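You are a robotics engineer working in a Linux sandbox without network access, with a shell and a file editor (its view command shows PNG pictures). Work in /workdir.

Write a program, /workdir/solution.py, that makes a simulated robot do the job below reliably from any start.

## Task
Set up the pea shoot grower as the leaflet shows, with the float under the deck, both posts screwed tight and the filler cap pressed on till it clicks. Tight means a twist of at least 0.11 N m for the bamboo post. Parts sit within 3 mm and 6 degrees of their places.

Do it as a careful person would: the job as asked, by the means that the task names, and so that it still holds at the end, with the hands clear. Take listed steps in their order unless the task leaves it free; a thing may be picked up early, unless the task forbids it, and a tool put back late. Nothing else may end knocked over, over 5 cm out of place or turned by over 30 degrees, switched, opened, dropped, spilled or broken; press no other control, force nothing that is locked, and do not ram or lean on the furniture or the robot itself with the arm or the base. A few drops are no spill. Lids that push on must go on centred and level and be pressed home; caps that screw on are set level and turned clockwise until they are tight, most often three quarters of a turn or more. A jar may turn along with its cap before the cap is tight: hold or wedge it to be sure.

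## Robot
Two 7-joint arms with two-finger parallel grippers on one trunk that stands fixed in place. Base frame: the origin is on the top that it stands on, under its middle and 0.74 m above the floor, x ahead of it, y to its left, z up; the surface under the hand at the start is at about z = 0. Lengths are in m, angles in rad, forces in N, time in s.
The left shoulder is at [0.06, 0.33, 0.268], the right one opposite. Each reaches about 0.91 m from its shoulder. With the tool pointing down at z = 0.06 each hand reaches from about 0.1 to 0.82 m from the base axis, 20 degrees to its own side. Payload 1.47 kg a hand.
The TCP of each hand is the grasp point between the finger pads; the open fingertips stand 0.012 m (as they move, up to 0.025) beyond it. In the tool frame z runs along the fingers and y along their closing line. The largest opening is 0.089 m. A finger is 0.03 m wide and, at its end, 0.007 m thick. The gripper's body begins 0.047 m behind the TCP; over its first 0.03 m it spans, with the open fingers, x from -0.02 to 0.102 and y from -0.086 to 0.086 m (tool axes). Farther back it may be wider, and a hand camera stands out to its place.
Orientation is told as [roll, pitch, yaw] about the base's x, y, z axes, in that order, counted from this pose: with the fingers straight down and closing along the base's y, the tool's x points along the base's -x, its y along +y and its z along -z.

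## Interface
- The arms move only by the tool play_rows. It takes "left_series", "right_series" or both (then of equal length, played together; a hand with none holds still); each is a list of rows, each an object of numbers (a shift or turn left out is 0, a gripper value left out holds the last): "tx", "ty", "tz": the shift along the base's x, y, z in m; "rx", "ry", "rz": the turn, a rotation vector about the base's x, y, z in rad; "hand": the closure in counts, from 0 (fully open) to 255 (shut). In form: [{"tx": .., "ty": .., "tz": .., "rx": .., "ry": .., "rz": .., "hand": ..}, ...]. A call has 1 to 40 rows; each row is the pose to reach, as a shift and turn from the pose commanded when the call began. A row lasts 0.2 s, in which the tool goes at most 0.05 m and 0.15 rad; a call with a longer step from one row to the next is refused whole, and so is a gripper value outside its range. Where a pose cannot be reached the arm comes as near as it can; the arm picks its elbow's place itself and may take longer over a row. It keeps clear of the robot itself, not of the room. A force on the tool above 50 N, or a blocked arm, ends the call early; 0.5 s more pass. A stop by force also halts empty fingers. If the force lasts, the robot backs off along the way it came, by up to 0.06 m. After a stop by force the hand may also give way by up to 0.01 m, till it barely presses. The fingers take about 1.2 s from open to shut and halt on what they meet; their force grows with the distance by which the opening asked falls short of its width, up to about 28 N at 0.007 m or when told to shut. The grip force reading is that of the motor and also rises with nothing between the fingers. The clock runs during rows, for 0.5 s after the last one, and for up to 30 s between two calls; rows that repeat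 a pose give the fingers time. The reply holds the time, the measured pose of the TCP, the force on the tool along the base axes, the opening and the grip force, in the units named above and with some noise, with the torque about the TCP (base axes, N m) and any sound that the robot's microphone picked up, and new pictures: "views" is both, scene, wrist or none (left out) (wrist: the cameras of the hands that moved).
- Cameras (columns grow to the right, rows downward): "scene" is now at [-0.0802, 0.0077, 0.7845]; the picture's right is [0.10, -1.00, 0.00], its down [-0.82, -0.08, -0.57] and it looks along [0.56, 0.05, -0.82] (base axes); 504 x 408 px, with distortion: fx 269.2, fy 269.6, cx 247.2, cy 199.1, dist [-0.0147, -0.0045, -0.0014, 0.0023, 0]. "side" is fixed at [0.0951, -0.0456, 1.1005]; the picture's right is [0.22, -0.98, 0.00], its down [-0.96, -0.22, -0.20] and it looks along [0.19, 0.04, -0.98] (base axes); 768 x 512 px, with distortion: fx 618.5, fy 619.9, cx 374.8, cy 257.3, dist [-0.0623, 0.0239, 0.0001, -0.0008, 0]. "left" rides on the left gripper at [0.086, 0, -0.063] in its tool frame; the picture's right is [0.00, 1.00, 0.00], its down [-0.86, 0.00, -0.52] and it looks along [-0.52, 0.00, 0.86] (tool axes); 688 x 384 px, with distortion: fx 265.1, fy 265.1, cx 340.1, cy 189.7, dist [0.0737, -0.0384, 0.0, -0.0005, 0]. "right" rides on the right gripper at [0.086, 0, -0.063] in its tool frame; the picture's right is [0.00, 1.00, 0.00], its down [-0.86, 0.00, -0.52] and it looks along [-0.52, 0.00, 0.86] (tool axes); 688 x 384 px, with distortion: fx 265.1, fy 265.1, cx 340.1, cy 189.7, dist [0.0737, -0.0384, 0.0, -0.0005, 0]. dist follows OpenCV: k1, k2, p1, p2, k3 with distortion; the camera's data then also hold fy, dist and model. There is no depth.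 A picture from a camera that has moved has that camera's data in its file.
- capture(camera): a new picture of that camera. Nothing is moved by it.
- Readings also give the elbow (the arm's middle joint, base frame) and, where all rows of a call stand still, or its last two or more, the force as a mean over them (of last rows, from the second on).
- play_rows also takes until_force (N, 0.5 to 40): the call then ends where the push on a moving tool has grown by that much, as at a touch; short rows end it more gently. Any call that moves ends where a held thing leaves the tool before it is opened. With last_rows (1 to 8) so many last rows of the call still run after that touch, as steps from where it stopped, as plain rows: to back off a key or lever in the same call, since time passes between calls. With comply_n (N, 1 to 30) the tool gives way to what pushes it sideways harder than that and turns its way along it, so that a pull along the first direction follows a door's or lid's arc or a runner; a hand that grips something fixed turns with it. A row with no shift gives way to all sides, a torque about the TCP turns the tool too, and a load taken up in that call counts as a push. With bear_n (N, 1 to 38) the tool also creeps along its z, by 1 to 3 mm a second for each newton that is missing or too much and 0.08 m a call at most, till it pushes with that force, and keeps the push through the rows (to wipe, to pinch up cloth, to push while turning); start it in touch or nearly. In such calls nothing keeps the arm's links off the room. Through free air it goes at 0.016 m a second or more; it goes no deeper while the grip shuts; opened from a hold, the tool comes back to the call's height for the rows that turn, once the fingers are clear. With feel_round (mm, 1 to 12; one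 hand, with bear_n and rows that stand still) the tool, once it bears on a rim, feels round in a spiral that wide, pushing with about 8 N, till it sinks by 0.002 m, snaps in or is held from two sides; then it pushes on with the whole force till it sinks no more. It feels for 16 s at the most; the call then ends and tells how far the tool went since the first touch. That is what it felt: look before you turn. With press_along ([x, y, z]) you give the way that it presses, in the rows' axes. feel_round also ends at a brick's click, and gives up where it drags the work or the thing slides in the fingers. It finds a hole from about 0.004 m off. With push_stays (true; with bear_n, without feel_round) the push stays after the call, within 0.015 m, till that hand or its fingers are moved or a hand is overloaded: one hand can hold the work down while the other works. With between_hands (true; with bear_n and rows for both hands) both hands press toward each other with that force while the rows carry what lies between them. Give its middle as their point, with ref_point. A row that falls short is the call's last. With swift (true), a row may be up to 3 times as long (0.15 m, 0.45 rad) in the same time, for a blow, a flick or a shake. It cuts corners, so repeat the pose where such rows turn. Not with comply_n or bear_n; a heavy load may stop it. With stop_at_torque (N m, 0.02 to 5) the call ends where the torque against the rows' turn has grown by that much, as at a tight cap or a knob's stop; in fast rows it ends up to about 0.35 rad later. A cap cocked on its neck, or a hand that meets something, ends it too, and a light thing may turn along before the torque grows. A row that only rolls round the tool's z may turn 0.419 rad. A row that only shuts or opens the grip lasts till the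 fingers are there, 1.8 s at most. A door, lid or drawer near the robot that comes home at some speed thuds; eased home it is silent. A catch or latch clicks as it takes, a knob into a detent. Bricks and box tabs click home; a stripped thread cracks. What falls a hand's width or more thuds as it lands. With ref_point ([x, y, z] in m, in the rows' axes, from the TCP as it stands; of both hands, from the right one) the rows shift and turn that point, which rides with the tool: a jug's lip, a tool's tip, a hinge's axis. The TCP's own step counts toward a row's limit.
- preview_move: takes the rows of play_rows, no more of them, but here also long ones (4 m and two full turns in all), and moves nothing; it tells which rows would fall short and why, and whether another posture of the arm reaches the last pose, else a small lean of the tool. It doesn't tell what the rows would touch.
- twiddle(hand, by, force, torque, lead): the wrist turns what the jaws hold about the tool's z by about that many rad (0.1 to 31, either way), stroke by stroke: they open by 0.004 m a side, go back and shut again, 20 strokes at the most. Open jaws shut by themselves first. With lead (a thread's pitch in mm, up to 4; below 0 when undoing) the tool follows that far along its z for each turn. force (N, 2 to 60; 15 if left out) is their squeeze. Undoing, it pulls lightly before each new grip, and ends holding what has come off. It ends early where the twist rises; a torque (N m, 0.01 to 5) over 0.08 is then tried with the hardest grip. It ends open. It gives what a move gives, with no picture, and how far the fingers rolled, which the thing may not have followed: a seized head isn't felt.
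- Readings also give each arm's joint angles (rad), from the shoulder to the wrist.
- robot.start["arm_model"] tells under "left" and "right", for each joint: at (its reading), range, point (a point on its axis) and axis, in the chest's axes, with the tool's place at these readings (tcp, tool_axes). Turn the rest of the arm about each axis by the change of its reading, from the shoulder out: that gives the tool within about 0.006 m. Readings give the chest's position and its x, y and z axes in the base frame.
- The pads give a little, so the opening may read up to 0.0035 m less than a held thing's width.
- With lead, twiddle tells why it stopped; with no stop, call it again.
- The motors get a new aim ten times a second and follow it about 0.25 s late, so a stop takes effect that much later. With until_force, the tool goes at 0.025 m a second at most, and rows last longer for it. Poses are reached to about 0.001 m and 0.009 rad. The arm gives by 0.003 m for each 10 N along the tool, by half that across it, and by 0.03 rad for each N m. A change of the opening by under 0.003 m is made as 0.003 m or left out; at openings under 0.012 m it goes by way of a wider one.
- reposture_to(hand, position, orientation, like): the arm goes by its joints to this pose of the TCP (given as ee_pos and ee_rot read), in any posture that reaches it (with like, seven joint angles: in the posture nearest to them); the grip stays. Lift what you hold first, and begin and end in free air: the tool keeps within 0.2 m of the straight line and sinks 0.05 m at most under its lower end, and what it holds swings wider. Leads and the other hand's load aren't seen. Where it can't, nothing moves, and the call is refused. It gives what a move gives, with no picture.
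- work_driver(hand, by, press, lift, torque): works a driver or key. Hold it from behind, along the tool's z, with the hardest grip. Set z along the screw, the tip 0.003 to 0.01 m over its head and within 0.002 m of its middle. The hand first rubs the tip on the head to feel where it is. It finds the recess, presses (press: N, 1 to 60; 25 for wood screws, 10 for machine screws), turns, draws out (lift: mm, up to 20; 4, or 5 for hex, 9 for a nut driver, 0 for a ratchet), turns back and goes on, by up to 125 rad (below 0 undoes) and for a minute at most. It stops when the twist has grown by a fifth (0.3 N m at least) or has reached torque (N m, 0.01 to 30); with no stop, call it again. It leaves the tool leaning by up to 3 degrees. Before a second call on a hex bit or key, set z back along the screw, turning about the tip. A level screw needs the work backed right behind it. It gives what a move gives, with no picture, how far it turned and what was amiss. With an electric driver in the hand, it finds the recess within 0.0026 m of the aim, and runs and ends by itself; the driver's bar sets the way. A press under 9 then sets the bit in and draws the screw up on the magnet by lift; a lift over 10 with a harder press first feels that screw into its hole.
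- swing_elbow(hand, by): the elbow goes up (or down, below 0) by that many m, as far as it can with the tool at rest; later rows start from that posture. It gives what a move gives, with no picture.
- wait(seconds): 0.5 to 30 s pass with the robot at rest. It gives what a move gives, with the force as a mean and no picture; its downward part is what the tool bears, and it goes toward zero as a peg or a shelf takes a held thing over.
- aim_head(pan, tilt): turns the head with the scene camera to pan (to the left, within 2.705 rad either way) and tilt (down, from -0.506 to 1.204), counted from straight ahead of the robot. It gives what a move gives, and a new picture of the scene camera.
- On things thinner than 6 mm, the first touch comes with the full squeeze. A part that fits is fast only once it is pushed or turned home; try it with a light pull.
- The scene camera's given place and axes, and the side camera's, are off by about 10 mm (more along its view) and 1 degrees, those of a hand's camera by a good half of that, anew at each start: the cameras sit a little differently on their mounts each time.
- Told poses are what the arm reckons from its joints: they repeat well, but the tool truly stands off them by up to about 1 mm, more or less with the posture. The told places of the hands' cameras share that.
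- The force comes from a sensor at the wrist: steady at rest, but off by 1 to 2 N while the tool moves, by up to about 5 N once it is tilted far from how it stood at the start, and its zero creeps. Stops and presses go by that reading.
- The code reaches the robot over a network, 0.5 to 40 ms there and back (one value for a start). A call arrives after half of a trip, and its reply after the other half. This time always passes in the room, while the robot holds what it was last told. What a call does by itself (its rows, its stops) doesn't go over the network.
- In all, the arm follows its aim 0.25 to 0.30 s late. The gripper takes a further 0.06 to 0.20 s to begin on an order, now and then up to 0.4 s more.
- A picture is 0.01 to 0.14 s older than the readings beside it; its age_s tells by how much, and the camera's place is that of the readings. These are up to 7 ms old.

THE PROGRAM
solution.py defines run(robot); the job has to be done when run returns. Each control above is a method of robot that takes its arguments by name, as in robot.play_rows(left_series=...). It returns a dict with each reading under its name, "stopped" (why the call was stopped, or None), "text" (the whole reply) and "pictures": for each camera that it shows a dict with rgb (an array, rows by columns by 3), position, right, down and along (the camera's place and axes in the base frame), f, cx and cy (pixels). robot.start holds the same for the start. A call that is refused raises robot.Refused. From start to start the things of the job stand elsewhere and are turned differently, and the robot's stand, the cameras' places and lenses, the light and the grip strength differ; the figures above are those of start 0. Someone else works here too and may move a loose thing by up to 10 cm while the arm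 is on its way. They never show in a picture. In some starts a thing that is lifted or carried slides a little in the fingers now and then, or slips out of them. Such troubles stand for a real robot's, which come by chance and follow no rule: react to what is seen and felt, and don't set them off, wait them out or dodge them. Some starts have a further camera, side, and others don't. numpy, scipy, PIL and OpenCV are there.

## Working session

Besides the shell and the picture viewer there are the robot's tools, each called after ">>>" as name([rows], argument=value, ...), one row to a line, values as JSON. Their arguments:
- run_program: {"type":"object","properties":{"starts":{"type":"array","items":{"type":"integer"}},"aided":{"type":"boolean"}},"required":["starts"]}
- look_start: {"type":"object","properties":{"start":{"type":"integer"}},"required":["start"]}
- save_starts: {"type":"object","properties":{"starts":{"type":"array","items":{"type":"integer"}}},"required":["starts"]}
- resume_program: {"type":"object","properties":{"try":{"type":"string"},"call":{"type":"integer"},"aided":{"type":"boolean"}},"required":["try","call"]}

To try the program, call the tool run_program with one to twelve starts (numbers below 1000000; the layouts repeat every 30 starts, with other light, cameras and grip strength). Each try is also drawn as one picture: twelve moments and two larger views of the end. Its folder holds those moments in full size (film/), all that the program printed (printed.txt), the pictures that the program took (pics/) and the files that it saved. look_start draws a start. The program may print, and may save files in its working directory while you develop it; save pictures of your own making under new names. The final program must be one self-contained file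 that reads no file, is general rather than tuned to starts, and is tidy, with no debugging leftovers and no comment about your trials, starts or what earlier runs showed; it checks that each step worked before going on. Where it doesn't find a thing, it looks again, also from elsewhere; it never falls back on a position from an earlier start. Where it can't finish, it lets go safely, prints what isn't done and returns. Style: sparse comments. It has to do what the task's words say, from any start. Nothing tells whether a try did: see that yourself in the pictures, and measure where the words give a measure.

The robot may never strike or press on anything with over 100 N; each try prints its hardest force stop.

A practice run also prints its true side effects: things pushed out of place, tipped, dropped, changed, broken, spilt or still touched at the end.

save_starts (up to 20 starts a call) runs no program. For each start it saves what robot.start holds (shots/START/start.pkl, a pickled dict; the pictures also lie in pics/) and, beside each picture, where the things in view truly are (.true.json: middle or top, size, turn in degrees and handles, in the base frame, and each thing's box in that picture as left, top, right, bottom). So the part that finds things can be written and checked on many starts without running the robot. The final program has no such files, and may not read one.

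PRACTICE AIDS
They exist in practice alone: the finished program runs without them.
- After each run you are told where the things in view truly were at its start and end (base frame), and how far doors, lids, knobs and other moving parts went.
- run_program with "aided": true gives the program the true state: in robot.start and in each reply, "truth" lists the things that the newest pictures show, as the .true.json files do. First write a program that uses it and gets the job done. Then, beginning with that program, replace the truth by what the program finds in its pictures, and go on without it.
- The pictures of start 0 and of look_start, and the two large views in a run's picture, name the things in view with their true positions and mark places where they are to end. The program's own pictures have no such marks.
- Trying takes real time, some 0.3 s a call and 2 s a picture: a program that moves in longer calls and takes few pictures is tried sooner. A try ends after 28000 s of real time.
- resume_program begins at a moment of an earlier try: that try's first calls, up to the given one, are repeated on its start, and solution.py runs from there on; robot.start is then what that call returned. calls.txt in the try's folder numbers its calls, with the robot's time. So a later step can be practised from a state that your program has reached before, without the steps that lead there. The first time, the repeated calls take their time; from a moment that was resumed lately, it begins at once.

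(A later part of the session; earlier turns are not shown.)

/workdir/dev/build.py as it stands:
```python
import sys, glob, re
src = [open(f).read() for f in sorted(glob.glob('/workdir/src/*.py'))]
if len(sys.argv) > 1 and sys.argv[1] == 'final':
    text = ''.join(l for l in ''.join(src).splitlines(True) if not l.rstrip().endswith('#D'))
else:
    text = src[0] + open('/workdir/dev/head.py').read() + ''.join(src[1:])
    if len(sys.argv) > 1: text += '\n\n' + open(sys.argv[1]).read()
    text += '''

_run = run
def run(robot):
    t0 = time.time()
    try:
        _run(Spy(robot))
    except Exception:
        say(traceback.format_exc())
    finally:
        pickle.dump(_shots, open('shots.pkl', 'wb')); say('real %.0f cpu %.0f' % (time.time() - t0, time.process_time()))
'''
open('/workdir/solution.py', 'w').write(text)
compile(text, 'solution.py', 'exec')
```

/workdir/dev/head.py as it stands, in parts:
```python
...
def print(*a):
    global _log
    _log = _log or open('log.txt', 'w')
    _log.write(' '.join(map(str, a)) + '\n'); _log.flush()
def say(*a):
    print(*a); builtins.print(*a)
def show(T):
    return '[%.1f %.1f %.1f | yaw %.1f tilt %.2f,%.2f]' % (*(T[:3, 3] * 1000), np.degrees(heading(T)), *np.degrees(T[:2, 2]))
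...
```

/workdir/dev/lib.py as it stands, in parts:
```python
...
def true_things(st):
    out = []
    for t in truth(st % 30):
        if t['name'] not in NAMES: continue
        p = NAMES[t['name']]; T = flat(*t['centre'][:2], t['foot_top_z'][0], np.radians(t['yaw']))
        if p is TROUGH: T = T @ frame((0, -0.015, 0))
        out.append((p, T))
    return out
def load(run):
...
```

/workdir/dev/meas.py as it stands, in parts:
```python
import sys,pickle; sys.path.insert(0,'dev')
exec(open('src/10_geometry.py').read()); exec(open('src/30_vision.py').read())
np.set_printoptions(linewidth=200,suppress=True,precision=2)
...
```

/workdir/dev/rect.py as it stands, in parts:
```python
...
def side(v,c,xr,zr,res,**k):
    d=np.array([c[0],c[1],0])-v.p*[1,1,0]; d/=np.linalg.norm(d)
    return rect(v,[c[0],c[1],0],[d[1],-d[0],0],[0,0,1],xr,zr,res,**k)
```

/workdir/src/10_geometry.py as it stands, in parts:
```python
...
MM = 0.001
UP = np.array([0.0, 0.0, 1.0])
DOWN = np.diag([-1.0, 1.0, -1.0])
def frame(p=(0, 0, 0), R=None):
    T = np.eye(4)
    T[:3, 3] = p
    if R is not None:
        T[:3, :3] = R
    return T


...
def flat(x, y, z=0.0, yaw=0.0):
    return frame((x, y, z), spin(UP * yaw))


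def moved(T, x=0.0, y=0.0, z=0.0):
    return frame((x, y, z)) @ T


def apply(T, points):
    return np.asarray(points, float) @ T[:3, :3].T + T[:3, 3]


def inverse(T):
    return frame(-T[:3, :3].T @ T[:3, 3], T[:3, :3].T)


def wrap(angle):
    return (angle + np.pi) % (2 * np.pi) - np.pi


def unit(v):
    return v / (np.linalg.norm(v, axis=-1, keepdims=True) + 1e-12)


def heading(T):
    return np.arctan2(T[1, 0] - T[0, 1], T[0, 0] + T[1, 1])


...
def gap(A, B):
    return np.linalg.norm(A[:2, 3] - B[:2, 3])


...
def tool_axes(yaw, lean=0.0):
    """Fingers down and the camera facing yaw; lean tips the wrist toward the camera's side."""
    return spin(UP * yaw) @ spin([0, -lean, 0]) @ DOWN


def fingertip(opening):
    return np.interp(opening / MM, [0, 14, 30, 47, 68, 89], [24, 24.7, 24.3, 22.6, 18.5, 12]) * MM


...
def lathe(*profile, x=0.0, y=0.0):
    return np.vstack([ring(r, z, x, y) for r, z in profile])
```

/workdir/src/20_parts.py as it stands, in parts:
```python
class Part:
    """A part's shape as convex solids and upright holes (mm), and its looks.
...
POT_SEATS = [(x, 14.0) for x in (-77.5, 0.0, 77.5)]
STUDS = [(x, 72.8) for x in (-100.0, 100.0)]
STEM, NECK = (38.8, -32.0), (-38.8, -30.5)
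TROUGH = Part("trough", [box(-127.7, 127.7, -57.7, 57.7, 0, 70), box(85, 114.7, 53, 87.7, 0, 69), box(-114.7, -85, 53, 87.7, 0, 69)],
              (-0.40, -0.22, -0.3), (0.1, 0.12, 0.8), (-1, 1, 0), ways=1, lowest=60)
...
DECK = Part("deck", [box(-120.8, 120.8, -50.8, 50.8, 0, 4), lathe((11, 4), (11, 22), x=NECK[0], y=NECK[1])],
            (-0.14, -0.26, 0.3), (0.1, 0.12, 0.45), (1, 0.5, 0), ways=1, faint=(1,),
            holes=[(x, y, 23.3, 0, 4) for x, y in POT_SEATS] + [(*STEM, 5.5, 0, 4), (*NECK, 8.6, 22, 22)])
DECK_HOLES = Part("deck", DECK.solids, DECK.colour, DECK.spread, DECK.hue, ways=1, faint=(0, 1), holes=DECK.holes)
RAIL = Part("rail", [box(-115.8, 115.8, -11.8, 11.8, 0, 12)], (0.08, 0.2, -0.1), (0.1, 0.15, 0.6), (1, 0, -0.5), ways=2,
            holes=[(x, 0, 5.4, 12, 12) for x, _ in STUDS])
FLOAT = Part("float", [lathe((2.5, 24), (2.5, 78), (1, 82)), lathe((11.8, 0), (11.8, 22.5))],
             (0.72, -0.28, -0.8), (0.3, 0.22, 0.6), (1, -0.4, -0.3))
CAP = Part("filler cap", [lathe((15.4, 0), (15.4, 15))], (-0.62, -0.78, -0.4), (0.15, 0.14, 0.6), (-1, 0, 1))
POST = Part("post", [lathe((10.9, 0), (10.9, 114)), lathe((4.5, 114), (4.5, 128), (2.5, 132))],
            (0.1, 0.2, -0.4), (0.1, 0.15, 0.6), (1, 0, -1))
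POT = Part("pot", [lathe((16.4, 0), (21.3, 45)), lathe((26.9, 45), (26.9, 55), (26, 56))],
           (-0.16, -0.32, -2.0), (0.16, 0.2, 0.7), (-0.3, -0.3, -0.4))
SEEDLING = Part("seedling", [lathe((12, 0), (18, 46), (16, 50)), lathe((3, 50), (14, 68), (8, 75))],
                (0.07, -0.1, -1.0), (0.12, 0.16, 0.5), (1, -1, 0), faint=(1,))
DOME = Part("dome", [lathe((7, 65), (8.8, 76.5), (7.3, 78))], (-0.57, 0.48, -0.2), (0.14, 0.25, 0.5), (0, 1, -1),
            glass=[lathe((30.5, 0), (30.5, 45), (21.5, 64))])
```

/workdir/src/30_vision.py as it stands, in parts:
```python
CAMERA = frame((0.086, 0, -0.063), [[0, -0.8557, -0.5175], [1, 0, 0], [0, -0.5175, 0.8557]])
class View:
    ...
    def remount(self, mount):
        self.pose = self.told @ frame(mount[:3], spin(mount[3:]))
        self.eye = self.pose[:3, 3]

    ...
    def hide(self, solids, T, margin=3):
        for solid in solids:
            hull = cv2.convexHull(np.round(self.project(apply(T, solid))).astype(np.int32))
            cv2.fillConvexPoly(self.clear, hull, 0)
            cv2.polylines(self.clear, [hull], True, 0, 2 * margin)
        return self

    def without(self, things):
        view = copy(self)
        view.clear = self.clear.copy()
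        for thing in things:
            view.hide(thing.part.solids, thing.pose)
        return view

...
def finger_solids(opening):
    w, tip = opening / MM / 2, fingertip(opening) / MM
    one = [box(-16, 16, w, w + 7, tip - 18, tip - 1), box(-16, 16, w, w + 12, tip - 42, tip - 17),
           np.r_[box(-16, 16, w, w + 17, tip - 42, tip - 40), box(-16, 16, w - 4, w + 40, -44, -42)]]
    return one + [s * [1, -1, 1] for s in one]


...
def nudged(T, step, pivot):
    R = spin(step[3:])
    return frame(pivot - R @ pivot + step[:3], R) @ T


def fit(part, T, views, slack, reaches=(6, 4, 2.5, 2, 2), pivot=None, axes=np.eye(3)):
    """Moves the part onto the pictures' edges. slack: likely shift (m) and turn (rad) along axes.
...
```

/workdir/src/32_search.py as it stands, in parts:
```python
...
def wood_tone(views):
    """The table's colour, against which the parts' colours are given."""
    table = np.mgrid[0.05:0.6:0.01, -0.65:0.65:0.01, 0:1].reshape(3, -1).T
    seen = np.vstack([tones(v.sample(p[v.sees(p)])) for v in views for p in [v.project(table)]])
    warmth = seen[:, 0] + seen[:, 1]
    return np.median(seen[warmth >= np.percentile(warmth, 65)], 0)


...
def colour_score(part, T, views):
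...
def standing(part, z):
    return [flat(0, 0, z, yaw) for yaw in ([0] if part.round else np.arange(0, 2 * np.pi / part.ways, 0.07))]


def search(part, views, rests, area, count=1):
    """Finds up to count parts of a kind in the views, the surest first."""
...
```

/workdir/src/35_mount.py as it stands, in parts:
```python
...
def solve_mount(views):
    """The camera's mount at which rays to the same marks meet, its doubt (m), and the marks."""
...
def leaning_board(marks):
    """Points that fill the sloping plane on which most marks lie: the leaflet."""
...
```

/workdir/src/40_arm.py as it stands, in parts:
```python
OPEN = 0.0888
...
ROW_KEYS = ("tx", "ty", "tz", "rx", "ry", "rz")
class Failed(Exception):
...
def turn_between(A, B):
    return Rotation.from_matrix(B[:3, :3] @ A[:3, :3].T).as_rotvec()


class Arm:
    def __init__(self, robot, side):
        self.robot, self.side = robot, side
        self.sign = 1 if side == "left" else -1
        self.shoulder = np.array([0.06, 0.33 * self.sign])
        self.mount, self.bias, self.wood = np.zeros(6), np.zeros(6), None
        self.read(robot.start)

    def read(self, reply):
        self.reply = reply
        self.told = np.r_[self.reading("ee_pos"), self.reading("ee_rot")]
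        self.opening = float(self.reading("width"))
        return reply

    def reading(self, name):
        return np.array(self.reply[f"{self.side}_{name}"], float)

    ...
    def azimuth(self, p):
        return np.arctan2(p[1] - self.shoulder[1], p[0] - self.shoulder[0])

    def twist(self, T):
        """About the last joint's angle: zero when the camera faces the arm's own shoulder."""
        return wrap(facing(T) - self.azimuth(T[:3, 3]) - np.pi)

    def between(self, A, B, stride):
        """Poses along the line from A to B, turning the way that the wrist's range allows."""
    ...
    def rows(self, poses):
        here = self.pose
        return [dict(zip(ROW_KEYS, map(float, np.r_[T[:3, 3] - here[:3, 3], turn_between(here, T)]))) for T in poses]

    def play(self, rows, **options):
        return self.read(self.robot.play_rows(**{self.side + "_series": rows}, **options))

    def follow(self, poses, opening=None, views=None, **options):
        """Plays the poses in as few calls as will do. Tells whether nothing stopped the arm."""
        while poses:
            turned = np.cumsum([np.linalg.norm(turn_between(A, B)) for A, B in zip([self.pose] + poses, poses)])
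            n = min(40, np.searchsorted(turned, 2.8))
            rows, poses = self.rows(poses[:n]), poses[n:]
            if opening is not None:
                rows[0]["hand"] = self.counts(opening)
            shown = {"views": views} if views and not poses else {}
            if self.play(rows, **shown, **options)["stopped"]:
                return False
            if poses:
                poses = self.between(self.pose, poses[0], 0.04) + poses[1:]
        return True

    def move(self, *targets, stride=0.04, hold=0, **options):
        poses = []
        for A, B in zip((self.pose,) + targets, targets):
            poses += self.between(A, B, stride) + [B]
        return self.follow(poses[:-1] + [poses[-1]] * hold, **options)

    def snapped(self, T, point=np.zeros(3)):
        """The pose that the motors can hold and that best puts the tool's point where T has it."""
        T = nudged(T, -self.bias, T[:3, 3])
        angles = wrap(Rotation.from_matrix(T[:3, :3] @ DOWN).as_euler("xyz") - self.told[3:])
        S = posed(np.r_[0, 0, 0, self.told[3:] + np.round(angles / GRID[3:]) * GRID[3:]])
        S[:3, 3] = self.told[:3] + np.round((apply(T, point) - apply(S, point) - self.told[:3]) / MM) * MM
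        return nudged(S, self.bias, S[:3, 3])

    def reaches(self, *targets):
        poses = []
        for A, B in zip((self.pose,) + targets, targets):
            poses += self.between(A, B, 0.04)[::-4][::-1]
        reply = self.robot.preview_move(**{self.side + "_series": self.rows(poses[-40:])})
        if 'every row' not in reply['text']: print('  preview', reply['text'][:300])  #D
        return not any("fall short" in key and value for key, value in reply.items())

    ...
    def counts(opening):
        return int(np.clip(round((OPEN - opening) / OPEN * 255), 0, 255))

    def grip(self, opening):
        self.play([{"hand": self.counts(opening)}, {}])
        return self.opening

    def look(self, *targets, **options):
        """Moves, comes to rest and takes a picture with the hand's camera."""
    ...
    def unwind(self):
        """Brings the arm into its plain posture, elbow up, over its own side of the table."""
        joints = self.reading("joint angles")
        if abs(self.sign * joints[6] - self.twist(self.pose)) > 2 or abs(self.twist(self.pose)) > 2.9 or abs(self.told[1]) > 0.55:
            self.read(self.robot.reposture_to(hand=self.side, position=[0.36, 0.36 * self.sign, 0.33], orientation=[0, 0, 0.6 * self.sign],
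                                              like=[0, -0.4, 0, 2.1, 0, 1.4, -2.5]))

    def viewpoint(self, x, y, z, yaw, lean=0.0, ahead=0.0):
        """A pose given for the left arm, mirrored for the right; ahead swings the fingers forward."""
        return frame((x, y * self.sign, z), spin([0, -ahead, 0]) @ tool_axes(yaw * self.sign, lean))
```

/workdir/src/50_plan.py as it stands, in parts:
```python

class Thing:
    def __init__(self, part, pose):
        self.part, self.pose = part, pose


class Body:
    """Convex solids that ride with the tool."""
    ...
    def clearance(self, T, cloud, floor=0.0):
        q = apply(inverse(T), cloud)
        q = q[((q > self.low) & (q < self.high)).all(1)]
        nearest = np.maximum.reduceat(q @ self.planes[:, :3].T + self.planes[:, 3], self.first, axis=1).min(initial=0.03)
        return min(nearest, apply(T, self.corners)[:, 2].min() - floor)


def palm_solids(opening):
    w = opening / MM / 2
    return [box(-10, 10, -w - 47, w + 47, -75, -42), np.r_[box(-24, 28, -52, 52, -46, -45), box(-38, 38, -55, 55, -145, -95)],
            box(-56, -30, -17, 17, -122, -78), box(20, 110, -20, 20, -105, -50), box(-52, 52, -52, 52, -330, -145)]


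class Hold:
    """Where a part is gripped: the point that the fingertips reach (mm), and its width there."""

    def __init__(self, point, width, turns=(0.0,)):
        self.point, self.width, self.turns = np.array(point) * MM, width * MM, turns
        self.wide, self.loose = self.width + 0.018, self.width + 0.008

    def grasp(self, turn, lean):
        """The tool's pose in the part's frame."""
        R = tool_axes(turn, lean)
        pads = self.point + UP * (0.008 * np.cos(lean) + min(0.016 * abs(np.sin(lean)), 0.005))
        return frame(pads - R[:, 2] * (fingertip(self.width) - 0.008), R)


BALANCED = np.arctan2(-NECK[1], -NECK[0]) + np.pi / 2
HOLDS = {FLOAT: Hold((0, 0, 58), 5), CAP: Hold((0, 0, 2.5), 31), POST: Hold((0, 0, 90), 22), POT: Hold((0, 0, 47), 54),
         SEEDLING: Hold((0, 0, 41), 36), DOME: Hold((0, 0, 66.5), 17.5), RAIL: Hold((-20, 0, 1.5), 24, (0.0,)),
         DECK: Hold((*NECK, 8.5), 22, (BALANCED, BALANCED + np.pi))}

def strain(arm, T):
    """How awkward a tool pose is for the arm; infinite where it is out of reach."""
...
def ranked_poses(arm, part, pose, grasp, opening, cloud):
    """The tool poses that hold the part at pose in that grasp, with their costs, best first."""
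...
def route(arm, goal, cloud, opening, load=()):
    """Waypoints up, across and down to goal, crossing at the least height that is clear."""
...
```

```bash
cd /workdir && cp -r src tmp/src_v1 && python3 - <<'E'
import re
p='src/20_parts.py'; s=open(p).read()
s=s.replace('''DECK_HOLES = Part("deck", DECK.solids, DECK.colour, DECK.spread, DECK.hue, ways=1, faint=(0, 1), holes=DECK.holes)
''','')
s+='''
SEATED = {DECK: Part("deck", DECK.solids, DECK.colour, DECK.spread, DECK.hue, ways=1, faint=(0, 1), holes=DECK.holes),
          POT: Part("pot", POT.solids[1:], POT.colour, POT.spread, POT.hue),
          SEEDLING: Part("seedling", [lathe((17.7, 44), (18, 46), (16, 50)), SEEDLING.solids[1]],
                         SEEDLING.colour, SEEDLING.spread, (1, -0.4, -0.3), faint=(1,), lowest=45)}
'''
open(p,'w').write(s)

p='src/30_vision.py'; s=open(p).read()
s=s.replace("view.hide(thing.part.solids, thing.pose)","view.hide(thing.look.solids, thing.pose)")
open(p,'w').write(s)

p='src/40_arm.py'; s=open(p).read()
s=s.replace('''        self.mount, self.bias, self.wood = np.zeros(6), np.zeros(6), None
''','''        self.mount, self.bias, self.wood, self.heard = np.zeros(6), np.zeros(6), None, ""
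''')
s=s.replace('''        self.opening = float(self.reading("width"))
''','''        self.opening = float(self.reading("width"))
        self.heard += str(reply.get("heard") or "")
''')
s=s.replace('''        here = self.pose
        return [dict(zip(ROW_KEYS, map(float, np.r_[T[:3, 3] - here[:3, 3], turn_between(here, T)]))) for T in poses]
''','''        here, turn, rows = self.pose, np.zeros(3), []
        for T in poses:
            short = turn_between(here, T)
            turn = min(short, short - 2 * np.pi * unit(short), key=lambda r: np.linalg.norm(r - turn))
            rows.append(dict(zip(ROW_KEYS, map(float, np.r_[T[:3, 3] - here[:3, 3], turn]))))
        return rows
''')
a=s.index('    def play(self'); b=s.index('    def move(self')
s=s[:a]+'''    def play(self, rows, **options):
        """Tells whether the tool met the force asked for; any other stop is a failure."""
        stopped = self.read(self.robot.play_rows(**{self.side + "_series": rows}, **options))["stopped"]
        if stopped and "as was asked" not in stopped:
            raise Failed(stopped)
        return bool(stopped)

    def follow(self, poses, opening=None, views=None, **options):
        while poses:
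            turned = np.cumsum([np.linalg.norm(turn_between(A, B)) for A, B in zip([self.pose] + poses, poses)])
            n = min(40, np.searchsorted(turned, 2.8))
            rows, poses = self.rows(poses[:n]), poses[n:]
            if opening is not None:
                rows[0]["hand"] = self.counts(opening)
            if self.play(rows, **({"views": views} if views and not poses else {}), **options):
                return True
            if poses:
                poses = self.between(self.pose, poses[0], 0.04) + poses[1:]
        return False

'''+s[b:]
s=s.replace('''    def move(self, *targets, stride=0.04, hold=0, **options):
''','''    def move(self, *targets, stride=0.04, hold=0, **options):
        """Goes through the targets. Tells whether a touch ended the move."""
''')
s=s.replace("poses += self.between(A, B, 0.04)[::-4][::-1]","poses += self.between(A, B, 0.04)[::-5][::-1]")
open(p,'w').write(s)

p='src/50_plan.py'; s=open(p).read()
s=s.replace('''class Thing:
    def __init__(self, part, pose):
        self.part, self.pose = part, pose
''','''class Thing:
    def __init__(self, part, pose):
        self.part, self.look, self.pose = part, part, pose
''')
s=s.replace('''    """Where a part is gripped: the point that the fingertips reach (mm), and its width there."""

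    def __init__(self, point, width, turns=(0.0,)):
        self.point, self.width, self.turns = np.array(point) * MM, width * MM, turns
''','''    """Where a part is gripped: the point that the fingertips reach, its width there and the opening to ask (mm)."""

    def __init__(self, point, width, shut=0.0, turns=(0.0,)):
        self.point, self.width, self.shut, self.turns = np.array(point) * MM, width * MM, shut * MM, turns
''')
s=s.replace("SEEDLING: Hold((0, 0, 41), 36), DOME: Hold((0, 0, 66.5), 17.5), RAIL: Hold((-20, 0, 1.5), 24, (0.0,)),","SEEDLING: Hold((0, 0, 40), 36, 33), DOME: Hold((0, 0, 66.5), 17.5), RAIL: Hold((-20, 0, 1.5), 24),")
s=s.replace("22, (BALANCED, BALANCED + np.pi))","22, turns=(BALANCED, BALANCED + np.pi))")
open(p,'w').write(s)
E
cat > src/60_job.py <<'E'


class Step:
    """A part and its seat on the part of an earlier step.

    hover, touch, drop: how far above the seat (mm) it is carried, first bears, or is let go."""

    def __init__(self, part, on, seat, hover, touch=0.0, drop=0.0):
        self.part, self.on, self.seat = part, on, frame(np.array(seat) * MM)
        self.hover, self.touch, self.drop = hover * MM, touch * MM, drop * MM


BASE = Step(TROUGH, None, (0, 0, 0), 0)
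LID = Step(DECK, BASE, (0, 0, 64), 36)
POTS = [Step(POT, LID, (*xy, -39), 53) for xy in POT_SEATS]
STEPS = ([Step(FLOAT, BASE, (*STEM, 8), 31), LID, Step(CAP, LID, (*NECK, 12.5), 22, touch=7.7)]
         + [Step(POST, BASE, (*xy, 72), 26, touch=3.4) for xy in STUDS] + POTS
         + [Step(SEEDLING, pot, (0, 0, 3.5), 62, drop=14) for pot in POTS]
         + [Step(DOME, pot, (0, 0, 44), 42) for pot in POTS] + [Step(RAIL, BASE, (0, STUDS[0][1], 188), 26)])

PARK = (0.36, 0.40, 0.33, 0.6)
OVER_MIDDLE = [(0.34, 0.02, 0.28, 0.0, -0.4), (0.38, 0.0, 0.30, 2.6, -0.3)]
OVER_TRAY = [(0.40, 0.33, 0.28, 2.9), (0.33, 0.36, 0.28, 1.57, -0.4)]
AT_LEAFLET = [(0.44, 0.12, 0.28, 0.1, 0, 0.2), (0.44, -0.06, 0.21, -0.2), (0.44, -0.03, 0.21, 0.4, 0, 0.45), (0.46, -0.04, 0.26, 0.9, 0, 0.1),
              (0.47, 0.0, 0.22, 1.57, 0, 0.5), (0.46, 0.1, 0.28, 2.2, 0, 0.6), (0.46, 0.03, 0.22, 2.7, 0, 0.8)]
KIT = {"left": (DECK, RAIL, FLOAT, CAP, POST), "right": (POT, SEEDLING, DOME)}
HEIGHTS = {DECK: (0.020, 0.003), RAIL: (0.012, 0.003)}


class Job:
    def __init__(self, robot):
        self.robot = robot
        self.arms = [Arm(robot, "left"), Arm(robot, "right")]
        self.arm, self.load = self.arms[1], None
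        self.loose, self.fitted, self.board = [], {}, np.zeros((0, 3))

    def things(self, without=None):
        return [t for t in list(self.fitted.values()) + self.loose if t is not without]

    def cloud(self, without=None):
        return np.vstack([self.board] + [apply(t.pose, t.part.cloud) for t in self.things(without)])

    def seat(self, step):
        return self.fitted[step.on].pose @ step.seat

    def way(self, goal, opening=0.0):
        solids = [apply(self.load.held, s) for s in self.load.part.bulk] if self.load else []
        return route(self.arm, goal, self.cloud(self.load), max(self.arm.opening, opening), solids)

    def visit(self, goal, opening=OPEN):
        return self.arm.look(*self.way(goal, opening), opening=opening)

    def park(self):
        self.arm.move(*self.way(self.arm.viewpoint(*PARK)))

    def use(self, arm):
        if arm is not self.arm:
            self.park()
            self.arm = arm

    def prepare(self):
        """Calibrates each hand's camera and finds the leaflet, the trough and the parts."""
        for arm in self.arms:
            arm.unwind()
        self.arms[0].move(self.arms[0].viewpoint(*PARK))
        for arm in self.arms[::-1]:
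            self.use(arm)
            views = [arm.look(arm.viewpoint(*p)) for p in OVER_MIDDLE[:1] + AT_LEAFLET + OVER_TRAY]
            arm.mount, doubt, marks = solve_mount(views)
            print('MOUNT', arm.side, arm.mount * 1000, doubt * 1000, len(marks))  #D
            self.board = max(self.board, leaning_board(marks), key=len)
            arm.wood = wood_tone(views[:1] + views[-2:])
            for view in views:
                view.wood = arm.wood
            self.level(self.find_trough(views[:1]) or self.find_trough(self.overview(OVER_MIDDLE)))
            for view in views:
                view.remount(arm.mount)
            self.survey(views[-2:])
        self.inspect()

    def overview(self, viewpoints):
        return [self.visit(self.arm.viewpoint(*p)) for p in viewpoints]

    def find_trough(self, views):
        """Searches for the trough; returns the views if they show it."""
        for T in search(TROUGH, views, standing(TROUGH, 0), (0.12, 0.55, -0.3, 0.35)):
            self.fitted.setdefault(BASE, Thing(TROUGH, T))
            self.shift(BASE, moved(T, z=-T[2, 3]))
            return views

    def level(self, views):
        """Corrects the camera's place along the fingers so that the trough stands on the table."""
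        if not views:
            raise Failed("the trough was not found")
        T, share = fit(TROUGH, self.fitted[BASE].pose, views, [0.003, 0.003, 0.002, 0, 0, 0.02])
        print('  level', show(T), 'share %.2f' % share)  #D
        self.arm.mount[:3] += CAMERA[2, :3] * np.clip(T[2, 3], -0.003, 0.003) / -views[0].tool[2, 2]

    def survey(self, views):
        """Finds the parts of the present arm's tray that are still loose."""
        kit, sign = KIT[self.arm.side], self.arm.sign
        self.loose = [t for t in self.loose if t.part not in kit]
        for part in kit:
            count = sum(step.part is part and step not in self.fitted for step in STEPS)
            if count:
                rests = [T for z in HEIGHTS.get(part, (0.004,)) for T in standing(part, z)]
                clear = [view.without(t for t in self.things() if not t.part.round or t not in self.loose) for view in views]
                self.loose += [Thing(part, T) for T in search(part, clear, rests, (0.1, 0.6, *sorted((-0.05 * sign, 0.68 * sign))), count)]
        print('  loose', *['\n    %s %s' % (t.part.name, show(t.pose)) for t in self.loose if t.part in kit])  #D

    def shift(self, step, pose):
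        """Moves a fitted part, and all that rests on it, to where it was seen."""
        change = pose @ inverse(self.fitted[step].pose)
        self.fitted[step].pose = pose
        for other, thing in self.fitted.items():
            if other.on is step:
                self.shift(other, change @ thing.pose)

    def uncovered(self, view, thing):
        return view.without(t for t in self.fitted.values() if t is not thing and t.part not in (TROUGH, DECK, FLOAT))

    def track(self, step, view, slack=0.001):
        """Updates the places of a fitted part and of those under it. Tells how well the trough was seen."""
        seen = self.track(step.on, view, slack) if step.on else None
        thing = self.fitted[step]
        start = thing.pose if step.on else moved(thing.pose, z=-thing.pose[2, 3])
        T, share = fit(thing.look, start, [self.uncovered(view, thing)],
                       [slack, slack, 0 if step.on else MM / 2, 0, 0, 0 if thing.part.round else 6 * slack], (4 + 1000 * slack, 3, 2, 2))
        print('  track', thing.part.name, show(inverse(self.seat(step)) @ T if step.on else T), 'share %.2f' % share, 'moved %.1f' % (gap(T, thing.pose) * 1000))  #D
        if share > 0.5 and gap(T, thing.pose) < 3 * slack:
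            self.shift(step, T)
        return share if seen is None else seen

    def inspect(self):
        """Looks straight down on the trough and updates its place."""
        for _ in range(2):
            trough = self.fitted[BASE].pose
            body, cloud, poses = Body(finger_solids(OPEN) + palm_solids(OPEN)), self.cloud(), []
            for k, height in product((1, 3), (0.27, 0.3, 0.33, 0.36)):
                R = tool_axes(heading(trough) + k * np.pi / 2, -0.5)
                T = frame(trough[:3, 3] + UP * height - R @ CAMERA[:3, 3], R)
                poses.append((strain(self.arm, T) + 10 * height + 9 * (body.clearance(T, cloud) < 0.016), T))
            view = self.visit(min(poses, key=lambda p: p[0])[1])
            if self.track(LID if LID in self.fitted else BASE, view, 0.004) > 0.5:
                return view
            self.find_trough([view]) or self.find_trough(self.overview(OVER_MIDDLE))
        raise Failed("the trough was not found")

    def plan(self, step, thing):
        """Picks the arm, and the tool's poses for taking the thing and for letting it go."""
        hold, cloud, seat = HOLDS[thing.part], self.cloud(thing), moved(self.seat(step), z=step.drop)
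        for arm in sorted(self.arms, key=lambda a: np.linalg.norm(thing.pose[:2, 3] - a.shoulder)):
            plans = []
            for turn, lean in product(hold.turns, (0, 0.15, -0.15, 0.3, 0.45)):
                grasp = hold.grasp(turn, lean)
                picks = ranked_poses(arm, thing.part, thing.pose, grasp, hold.wide, cloud)
                places = ranked_poses(arm, thing.part, seat, grasp, hold.loose, cloud) if picks else []
                plans += [(a + b + 2 * abs(lean) + 0.04 * abs(arm.twist(A) - arm.twist(B)), A, B) for (a, A), (b, B) in product(picks[:6], places[:6])]
            if plans:
                self.use(arm)
            for cost, A, B in sorted(plans, key=lambda p: p[0])[:60:5]:
                print('  plan %.2f' % cost, arm.side, show(A @ frame(R=DOWN)), show(B @ frame(R=DOWN)))  #D
                if arm.reaches(moved(A, z=0.06), A, moved(B, z=step.hover), B):
                    return A, B
        raise Failed("no way to take it")

    def over(self, thing, tool):
        """The tool raised until its fingertips are clear of the thing."""
        tips = apply(tool, [[x, 0, fingertip(HOLDS[thing.part].width)] for x in (-0.015, 0.015)])[:, 2].min()
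        return moved(tool, z=np.round(apply(thing.pose, thing.part.corners)[:, 2].max() + 0.022 - tips, 3))

    def take(self, thing, tool):
        arm, part, hold = self.arm, thing.part, HOLDS[thing.part]
        grasp = inverse(thing.pose) @ tool
        view = self.visit(self.over(thing, tool), hold.wide)
        turn = 0 if part.round else 0.02
        T, share = fit(part, thing.pose, [view], [0.003, 0.003, 0.001, turn, turn, turn], (8, 5, 3, 2, 2))
        colour = colour_score(part, T, [view])
        print('  close look', show(T), 'share %.2f colour %.2f moved %.1f' % (share, colour, gap(T, thing.pose) * 1000))  #D
        if share < 0.4 or gap(T, thing.pose) > 0.008:
            raise Failed("it is no longer where it was seen")
        thing.pose = thing.home = T
        tool = arm.snapped(T @ grasp)
        arm.move(moved(tool, z=arm.pose[2, 3] - tool[2, 3] - 0.012))
        if arm.move(arm.snapped(T @ grasp), stride=0.004, until_force=4):
            raise Failed("the fingers met something")
        if abs(arm.grip(hold.shut) - hold.width) > 0.004:
            raise Failed("the fingers did not close on it")
        thing.held = inverse(arm.pose) @ T
        thing.held[1, 3] -= apply(thing.held, hold.point)[1]
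        self.load, arm.heard = thing, ""

    def see_load(self, view):
        """Finds the held part in the picture: it may have slid or swung between the pads."""
        thing, axes = self.load, view.tool[:3, :3]
        T = view.tool @ thing.held
        pivot = apply(T, HOLDS[thing.part].point + UP * 0.008)
        slack, best, pose = [MM, MM / 2, MM, 0.01, 0.03, 0.01 * (not thing.part.round)], 0.0, T
        for x, z, pitch in product((0, -0.004, 0.004), (0, 0.005), (0, -0.12, 0.12)):
            guess, share = fit(thing.part, nudged(T, np.r_[axes @ [x, 0, z], axes[:, 1] * pitch], pivot), [view], slack, (8, 5, 3, 2, 2), pivot, axes)
            if share > best + 0.08:
                best, pose = share, guess
            if best > 0.75:
                break
        held = inverse(view.tool) @ pose
        print('  in hand', ((held @ inverse(thing.held)) @ np.r_[apply(inverse(view.tool), pivot), 1] - np.r_[apply(inverse(view.tool), pivot), 1])[:3].round(4) * 1000, np.degrees(turn_between(thing.held, held)).round(1), 'share %.2f' % best)  #D
        if best < 0.4:
            raise Failed("it is not in the fingers as it should be")
        thing.pose, thing.held = pose, held

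    def aim(self, seat):
        """The tool pose that has the held part at the seat."""
        part, held = self.load.part, self.load.held
        off, period = wrap(heading(self.arm.pose @ held) - heading(seat)), 2 * np.pi / part.ways
        tool = seat @ flat(0, 0, 0, off if part.round else np.round(off / period) * period) @ inverse(held)
        return self.arm.snapped(tool, held[:3, 3])

    def lower(self, seat, past=0.003):
        """Lowers the held part until it bears. Tells how far it then is above the seat."""
        arm, tool = self.arm, self.aim(seat)
        arm.move(moved(tool, z=np.round(arm.pose[2, 3] - tool[2, 3], 3)))
        arm.move(moved(self.aim(seat), z=-past), stride=0.0015, until_force=3.5)
        print('  lowered to', show(inverse(seat) @ arm.pose @ self.load.held))  #D
        return (arm.pose @ self.load.held)[2, 3] - seat[2, 3]

    def bring(self, step, tool):
        arm = self.arm
        view = arm.look(*self.way(moved(tool, z=step.hover - step.drop)), stride=0.03)
        for _ in range(4):
            self.see_load(view)
            self.track(step.on, view.without([self.load]))
            hover = self.aim(moved(self.seat(step), z=step.hover))
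            if gap(hover, arm.pose) < 0.005 and np.linalg.norm(turn_between(hover, arm.pose)) < 0.04:
                rest = moved(self.seat(step), z=step.drop + step.touch)
                if self.lower(rest, 0 if step.drop else 0.003) < 0.0028:
                    return
                arm.move(moved(arm.pose, z=hover[2, 3] - arm.pose[2, 3]), stride=0.01)
            view = arm.look(hover)
        raise Failed("it does not go onto its seat")

    def release(self):
        """Opens the fingers and looks from above the part."""
        arm, thing, self.load = self.arm, self.load, None
        thing.pose = arm.pose @ thing.held
        arm.grip(HOLDS[thing.part].loose)
        return arm.look(moved(self.over(thing, arm.pose), z=0.015), stride=0.015)

    def press(self):
        for force in (14, 20, 26):
            if "snap" not in self.arm.heard:
                self.arm.play([{}] * 6, bear_n=force, press_along=[0, 0, -1])
        self.arm.move(moved(self.arm.pose, z=np.round(max(self.arm.reading("contact_force")[2] - 2, 0) * 0.0003, 3)))
        if "snap" not in self.arm.heard:
            raise Failed("it did not click")

    def screw(self, step):
        hold, post = HOLDS[POST], self.fitted[step]

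        def grasp(arm):
            seat = moved(self.seat(step), z=step.touch)
            return flat(*seat[:3, 3], arm.azimuth(seat[:3, 3]) + np.pi + 1.3) @ hold.grasp(0, 0)

        self.use(min(self.arms, key=lambda a: strain(a, grasp(a)) + (a is not self.arm)))
        arm = self.arm
        self.track(BASE, self.visit(self.over(post, grasp(arm)), hold.wide))
        tool = arm.snapped(grasp(arm))
        arm.move(moved(tool, z=arm.pose[2, 3] - tool[2, 3] - 0.012))
        if arm.move(arm.snapped(grasp(arm)), stride=0.004, until_force=4):
            raise Failed("the fingers met something")
        reply = arm.read(self.robot.twiddle(hand=arm.side, by=28.8, force=30, torque=0.17, lead=1.25))
        view = arm.look(moved(self.over(post, arm.pose), z=0.015), stride=0.015)
        if "torque" not in (reply["stopped"] or "") or reply["fingers rolled"] < 10:
            raise Failed("it did not tighten")
        return view

    def confirm(self, step, view, lift=0.0):
        """Checks in the picture that the part sits on its seat."""
        thing = self.fitted[step]
        self.track(step.on, view, 0.002)
        seat, clear = moved(self.seat(step), z=lift), self.uncovered(view, thing)
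        off = wrap(heading(thing.pose) - heading(seat))
        seat = seat @ flat(0, 0, 0, np.pi * (thing.part.ways == 2 and abs(off) > np.pi / 2))
        T, share = fit(thing.look, seat, [clear], [0.002, 0.002, MM, 0.02, 0.02, 0.01 * (not thing.part.round)])
        print('  CHECK free', show(inverse(seat) @ T), 'share %.2f' % share)  #D
        T, share = fit(thing.look, seat, [clear], [0.002, 0.002, 0, 0, 0, 0.01 * (not thing.part.round)])
        print('  CHECK flat', show(inverse(seat) @ T), 'share %.2f colour %.2f' % (share, colour_score(thing.look, T, [clear])))  #D
        thing.pose = T if share > 0.5 and gap(T, seat) < 0.003 else seat

    def install(self, step):
        thing = min((t for t in self.loose if t.part is step.part), key=lambda t: abs(t.pose[1, 3]), default=None)
        if thing is None:
            raise Failed("it was not found")
        pick, place = self.plan(step, thing)
        self.take(thing, pick)
        self.bring(step, place)
        if step.part is CAP:
            self.press()
        view = self.release()
        self.loose.remove(thing)
        self.fitted[step], thing.look = thing, SEATED.get(step.part, step.part)
        if step.part is POST:
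            self.confirm(step, view, step.touch)
            view = self.screw(step)
        self.confirm(step, self.inspect() if step.part in (FLOAT, DECK) else view)

    def let_go(self):
        """Takes a part that is still held back to where it stood, and lifts the hand clear."""
        arm, thing = self.arm, self.load
        if thing and abs(arm.opening - HOLDS[thing.part].width) < 0.004:
            home = thing.home @ inverse(thing.held)
            arm.move(*self.way(moved(home, z=0.025)), stride=0.03)
            self.lower(thing.home, 0.006)
            self.release()
        else:
            self.load = None
            if thing is None and arm.opening < 0.06:
                arm.grip(arm.opening + 0.008)
            arm.move(moved(arm.pose, z=0.05), stride=0.015)

    def look_again(self, step):
        self.use(next(arm for arm in self.arms if step.part in KIT[arm.side]))
        self.inspect()
        self.survey(self.overview(OVER_TRAY))

    def work(self, step):
        for attempt in range(4):
            try:
                if attempt:
                    self.look_again(step)
                return self.install(step)
            except (Failed, self.robot.Refused) as trouble:
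                print(f"{step.part.name}: {trouble}")
                say(f"t{self.arm.reply['t']:.0f} {step.part.name}: {trouble}"[:160])  #D
                self.let_go()
                if step in self.fitted:
                    raise
        raise Failed(f"gave up on the {step.part.name}")


def run(robot):
    job, todo = Job(robot), list(STEPS)
    try:
        job.prepare()
        while todo:
            print('==', todo[0].part.name)  #D
            dump(job)  #D
            job.work(todo[0])
            todo.pop(0)
    except (Failed, robot.Refused) as trouble:
        print(f"Stopped: {trouble}. Not done: {', '.join(step.part.name for step in todo)}.")
        say(f"Stopped: {trouble}. Not done: {len(todo)}")  #D
    job.park()
E
cat >> dev/head.py <<'E'
_states = {}
def dump(job):
    ix = lambda s: -1 if s is BASE else STEPS.index(s)
    _states[job.robot.n] = dict(fitted=[(ix(s), t.pose) for s, t in job.fitted.items()], loose=[(t.part.name, t.pose) for t in job.loose], board=job.board[::3].astype('f4'),
                                arms=[(a.mount.copy(), a.wood, a.bias.copy()) for a in job.arms], arm=job.arms.index(job.arm), views=len(_shots))
    print('STATE', job.robot.n); pickle.dump(_states, open('states.pkl', 'wb'))
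def restore(robot, n, st):
    job = Job(robot); robot.n = n; P = {p.name: p for p in HOLDS}
    for i, T in st['fitted']:
        s = BASE if i < 0 else STEPS[i]; job.fitted[s] = Thing(s.part, T); job.fitted[s].look = SEATED.get(s.part, s.part)
    job.loose = [Thing(P[k], T) for k, T in st['loose']]; job.board = st['board'].astype(float); job.arm = job.arms[st['arm']]
    for a, (m, w, b) in zip(job.arms, st['arms']): a.mount, a.wood, a.bias = m, w, b
    return job
E
cat > tmp/dry.py <<'E'
exec(open('/workdir/dev/lib.py').read())
import builtins
class R:
    Refused = KeyError
    def __init__(s): s.start = pickle.load(open('/workdir/shots/0/start.pkl', 'rb'))
Arm.reaches = lambda s, *a: True
Job.use = lambda s, a: setattr(s, 'arm', a)
for st in range(30):
    j = Job(R()); tt = true_things(st)
    j.fitted[BASE] = Thing(TROUGH, [T for p, T in tt if p is TROUGH][0]); j.loose = [Thing(p, T) for p, T in tt if p is not TROUGH]
    out = []; t0 = time.time()
    for step in STEPS:
        th = min((t for t in j.loose if t.part is step.part), key=lambda t: abs(t.pose[1, 3]), default=None)
        if th is None: out.append('none'); j.fitted[step] = Thing(step.part, j.seat(step)); continue
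        try:
            A, B = j.plan(step, th); out.append('%s%+.2f' % (j.arm.side[0], np.arcsin(-A[2, 0] * -1)))
        except Failed: out.append('FAIL')
        j.loose.remove(th); th.pose = j.seat(step); j.fitted[step] = th
        if step.part is POST: out[-1] += '(%.2f)' % np.linalg.norm(th.pose[:2, 3] - j.arms[0].shoulder)
    print(st, ' '.join(out), '%.0fs' % (time.time() - t0))
E
python3 tmp/dry.py
```

```text
0 l-0.15 l-0.15 l+0.00 l-0.15(0.38) l+0.00(0.53) r-0.30 r+0.00 r-0.30 r-0.30 r-0.15 r-0.30 r+0.00 r+0.00 r+0.00 l+0.00 2s
1 l-0.15 l-0.15 l-0.15 l-0.15(0.32) l+0.00(0.39) r-0.30 r+0.00 r-0.30 r-0.30 r-0.15 r-0.30 r+0.00 r+0.00 r+0.00 l+0.00 2s
2 l-0.15 l-0.15 l+0.00 l-0.15(0.52) l-0.15(0.46) r-0.30 r+0.00 r-0.30 r-0.30 r-0.15 r-0.30 r+0.00 r+0.00 r+0.00 l+0.00 2s
3 l-0.15 l+0.15 l-0.15 l-0.15(0.30) l-0.15(0.47) r-0.30 r+0.00 r-0.45 r-0.30 r-0.15 r-0.30 r+0.00 r+0.00 r+0.00 l+0.00 2s
4 l-0.15 l-0.15 l+0.00 l-0.15(0.40) l+0.00(0.52) r-0.30 r+0.00 r-0.30 r-0.30 r-0.15 r-0.30 r+0.00 r+0.00 r+0.00 l+0.00 2s
5 l-0.15 l-0.15 l+0.00 l-0.15(0.34) l+0.00(0.53) r-0.30 r+0.00 r-0.30 r-0.30 r-0.15 r-0.30 r+0.00 r+0.00 r+0.00 l+0.00 1s
6 l-0.30 l+0.15 l-0.15 l-0.15(0.29) l+0.00(0.48) r-0.30 r+0.00 r-0.45 r-0.30 r-0.15 r-0.30 r+0.00 r+0.00 r+0.00 l+0.00 1s
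7 l-0.15 l+0.15 l+0.00 l-0.30(0.38) l-0.30(0.54) r-0.30 r-0.15 r-0.45 r-0.30 r-0.30 r-0.30 r+0.00 r+0.00 r+0.00 l+0.00 1s
8 l-0.30 l-0.15 l-0.30 l-0.30(0.45) l-0.15(0.27) r-0.30 r+0.00 r-0.30 r-0.30 r-0.15 r-0.30 r+0.00 r+0.00 r+0.00 l+0.00 1s
9 l-0.15 l-0.15 l+0.00 l-0.15(0.45) l-0.15(0.26) r-0.30 r+0.00 r-0.30 r-0.30 r-0.15 r-0.30 r+0.00 r+0.00 r+0.00 l+0.00 1s
10 l+0.00 l+0.15 l+0.00 l-0.15(0.33) l-0.15(0.41) r-0.30 r+0.00 r-0.30 r-0.30 r-0.15 r-0.30 r+0.00 r+0.00 r+0.00 l+0.00 2s
11 l-0.15 l-0.15 l-0.15 l-0.15(0.40) l+0.00(0.55) r-0.30 r+0.00 r-0.30 r-0.30 r-0.15 r-0.30 r+0.00 r+0.00 r+0.00 l+0.00 2s
12 l-0.15 l+0.15 l-0.15 l-0.15(0.36) l-0.15(0.45) r-0.30 r+0.00 r-0.30 r-0.30 r-0.15 r-0.30 r+0.00 r+0.00 r+0.00 l+0.00 2s
13 l-0.15 l+0.15 l+0.00 l-0.15(0.34) l+0.00(0.52) r-0.30 r+0.00 r-0.45 r-0.30 r-0.15 r-0.30 r+0.00 r+0.00 r+0.00 l+0.00 2s
14 l-0.30 l-0.15 l-0.15 l-0.30(0.55) l-0.30(0.35) r-0.30 r+0.00 r-0.30 r-0.30 r-0.30 r-0.30 r+0.00 r+0.00 r+0.00 l+0.00 1s
15 l-0.15 l-0.15 l-0.15 l-0.15(0.50) l+0.00(0.48) r-0.30 r+0.00 r-0.30 r-0.30 r-0.15 r-0.30 r+0.00 r+0.00 r+0.00 l+0.00 2s
16 l-0.15 l-0.15 l+0.00 l-0.15(0.54) l-0.15(0.44) r-0.30 r+0.00 r-0.30 r-0.30 r-0.15 r-0.30 r+0.00 r+0.00 r+0.00 l+0.00 2s
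17 l-0.15 l-0.15 l-0.15 l-0.15(0.55) l+0.00(0.46) r-0.30 r+0.00 r-0.30 r-0.30 r-0.15 r-0.30 r+0.00 r+0.00 r+0.00 l+0.00 2s
18 l+0.00 l-0.15 l+0.00 l+0.00(0.51) l+0.00(0.42) r-0.30 r+0.00 r-0.30 r-0.30 r-0.15 r-0.30 r+0.00 r+0.00 r+0.00 l+0.00 1s
19 l-0.30 FAIL l-0.30 l-0.15(0.18) l+0.00(0.37) r-0.30 r+0.00 r-0.45 r-0.30 r-0.15 r-0.30 r+0.00 r+0.00 r+0.00 l+0.00 1s
20 l-0.15 l-0.15 l+0.00 l-0.15(0.43) l+0.00(0.51) r-0.30 r+0.00 r-0.30 r-0.30 r-0.15 r-0.30 r+0.00 r+0.00 r+0.00 l+0.00 2s
21 l-0.15 l-0.15 l-0.15 l-0.15(0.51) l+0.00(0.43) r-0.30 r+0.00 r-0.30 r-0.30 r-0.15 r-0.30 r+0.00 r+0.00 r+0.00 l+0.00 2s
22 l+0.00 l-0.15 l+0.00 l+0.00(0.59) l-0.15(0.52) r-0.30 r+0.00 r-0.30 r-0.30 r-0.15 r-0.30 r+0.00 r+0.00 r+0.00 l+0.00 2s
23 l-0.15 l-0.15 l-0.15 l-0.15(0.52) l+0.00(0.46) r-0.30 r+0.00 r-0.30 r-0.30 r-0.15 r-0.30 r+0.00 r+0.00 r+0.00 l+0.00 2s
24 l-0.30 l-0.15 l-0.30 l-0.30(0.47) l-0.30(0.34) r-0.30 r+0.00 r-0.30 r-0.30 r-0.30 r-0.30 r+0.00 r+0.00 r+0.00 l+0.00 1s
25 l-0.15 l-0.15 l-0.15 l-0.15(0.38) l+0.00(0.52) r-0.30 r+0.00 r-0.30 r-0.30 r-0.15 r-0.30 r+0.00 r+0.00 r+0.00 l+0.00 2s
26 l+0.00 l+0.15 l+0.00 l-0.15(0.41) l-0.15(0.52) r-0.30 r+0.00 r-0.30 r-0.30 r-0.15 none r+0.00 r+0.00 r+0.00 l+0.00 1s
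27 l+0.15 l+0.15 l-0.15 l+0.00(0.24) l+0.00(0.37) r-0.30 r+0.00 r-0.30 r-0.30 r-0.15 r-0.30 r+0.00 r+0.00 r+0.00 l+0.00 1s
28 l-0.15 l-0.15 l+0.00 l-0.15(0.54) l+0.00(0.35) r-0.30 r+0.00 r-0.30 r-0.30 r-0.15 r-0.30 r+0.00 r+0.00 r+0.00 l+0.00 2s
29 l-0.15 l-0.15 l-0.15 l-0.15(0.49) l+0.00(0.44) r-0.30 r+0.00 r-0.30 r-0.30 r-0.15 r-0.30 r+0.00 r+0.00 r+0.00 l+0.00 1s
```

```bash
cd /workdir && python3 - <<'E'
p='src/50_plan.py'; s=open(p).read()
s=s.replace("turns=(BALANCED, BALANCED + np.pi))","turns=[BALANCED + half + off for half in (0, np.pi) for off in (0, -0.4, 0.4)])")
open(p,'w').write(s)
p='src/60_job.py'; s=open(p).read()
s=s.replace('''                plans += [(a + b + 2 * abs(lean) + 0.04 * abs(arm.twist(A) - arm.twist(B)), A, B) for (a, A), (b, B) in product(picks[:6], places[:6])]
''','''                odd = 2 * abs(lean) + 3 * abs(np.sin(turn - hold.turns[0]))
                plans += [(a + b + odd + 0.04 * abs(arm.twist(A) - arm.twist(B)), A, B) for (a, A), (b, B) in product(picks[:6], places[:6])]
''')
s=s.replace("(0, 0.15, -0.15, 0.3, 0.45)","(0, 0.15, -0.15, 0.3, -0.3, 0.45)")
s=s.replace('''            for cost, A, B in sorted(plans, key=lambda p: p[0])[:60:5]:
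''','''            plans.sort(key=lambda p: p[0])
            for cost, A, B in plans[::1 + len(plans) // 15]:
''')
open(p,'w').write(s)
E
sed -i 's/for st in range(30)/for st in eval(sys.argv[1])/' tmp/dry.py; python3 tmp/dry.py "[19,27]"; python3 dev/build.py
```

```text
19 l-0.30 l-0.15 l-0.30 l-0.15(0.18) l+0.00(0.37) r-0.30 r+0.00 r-0.45 r-0.30 r-0.15 r-0.30 r+0.00 r+0.00 r+0.00 l+0.00 2s
27 l+0.15 l+0.15 l-0.15 l+0.00(0.24) l+0.00(0.37) r-0.30 r+0.00 r-0.30 r-0.30 r-0.15 r-0.30 r+0.00 r+0.00 r+0.00 l+0.00 2s
```

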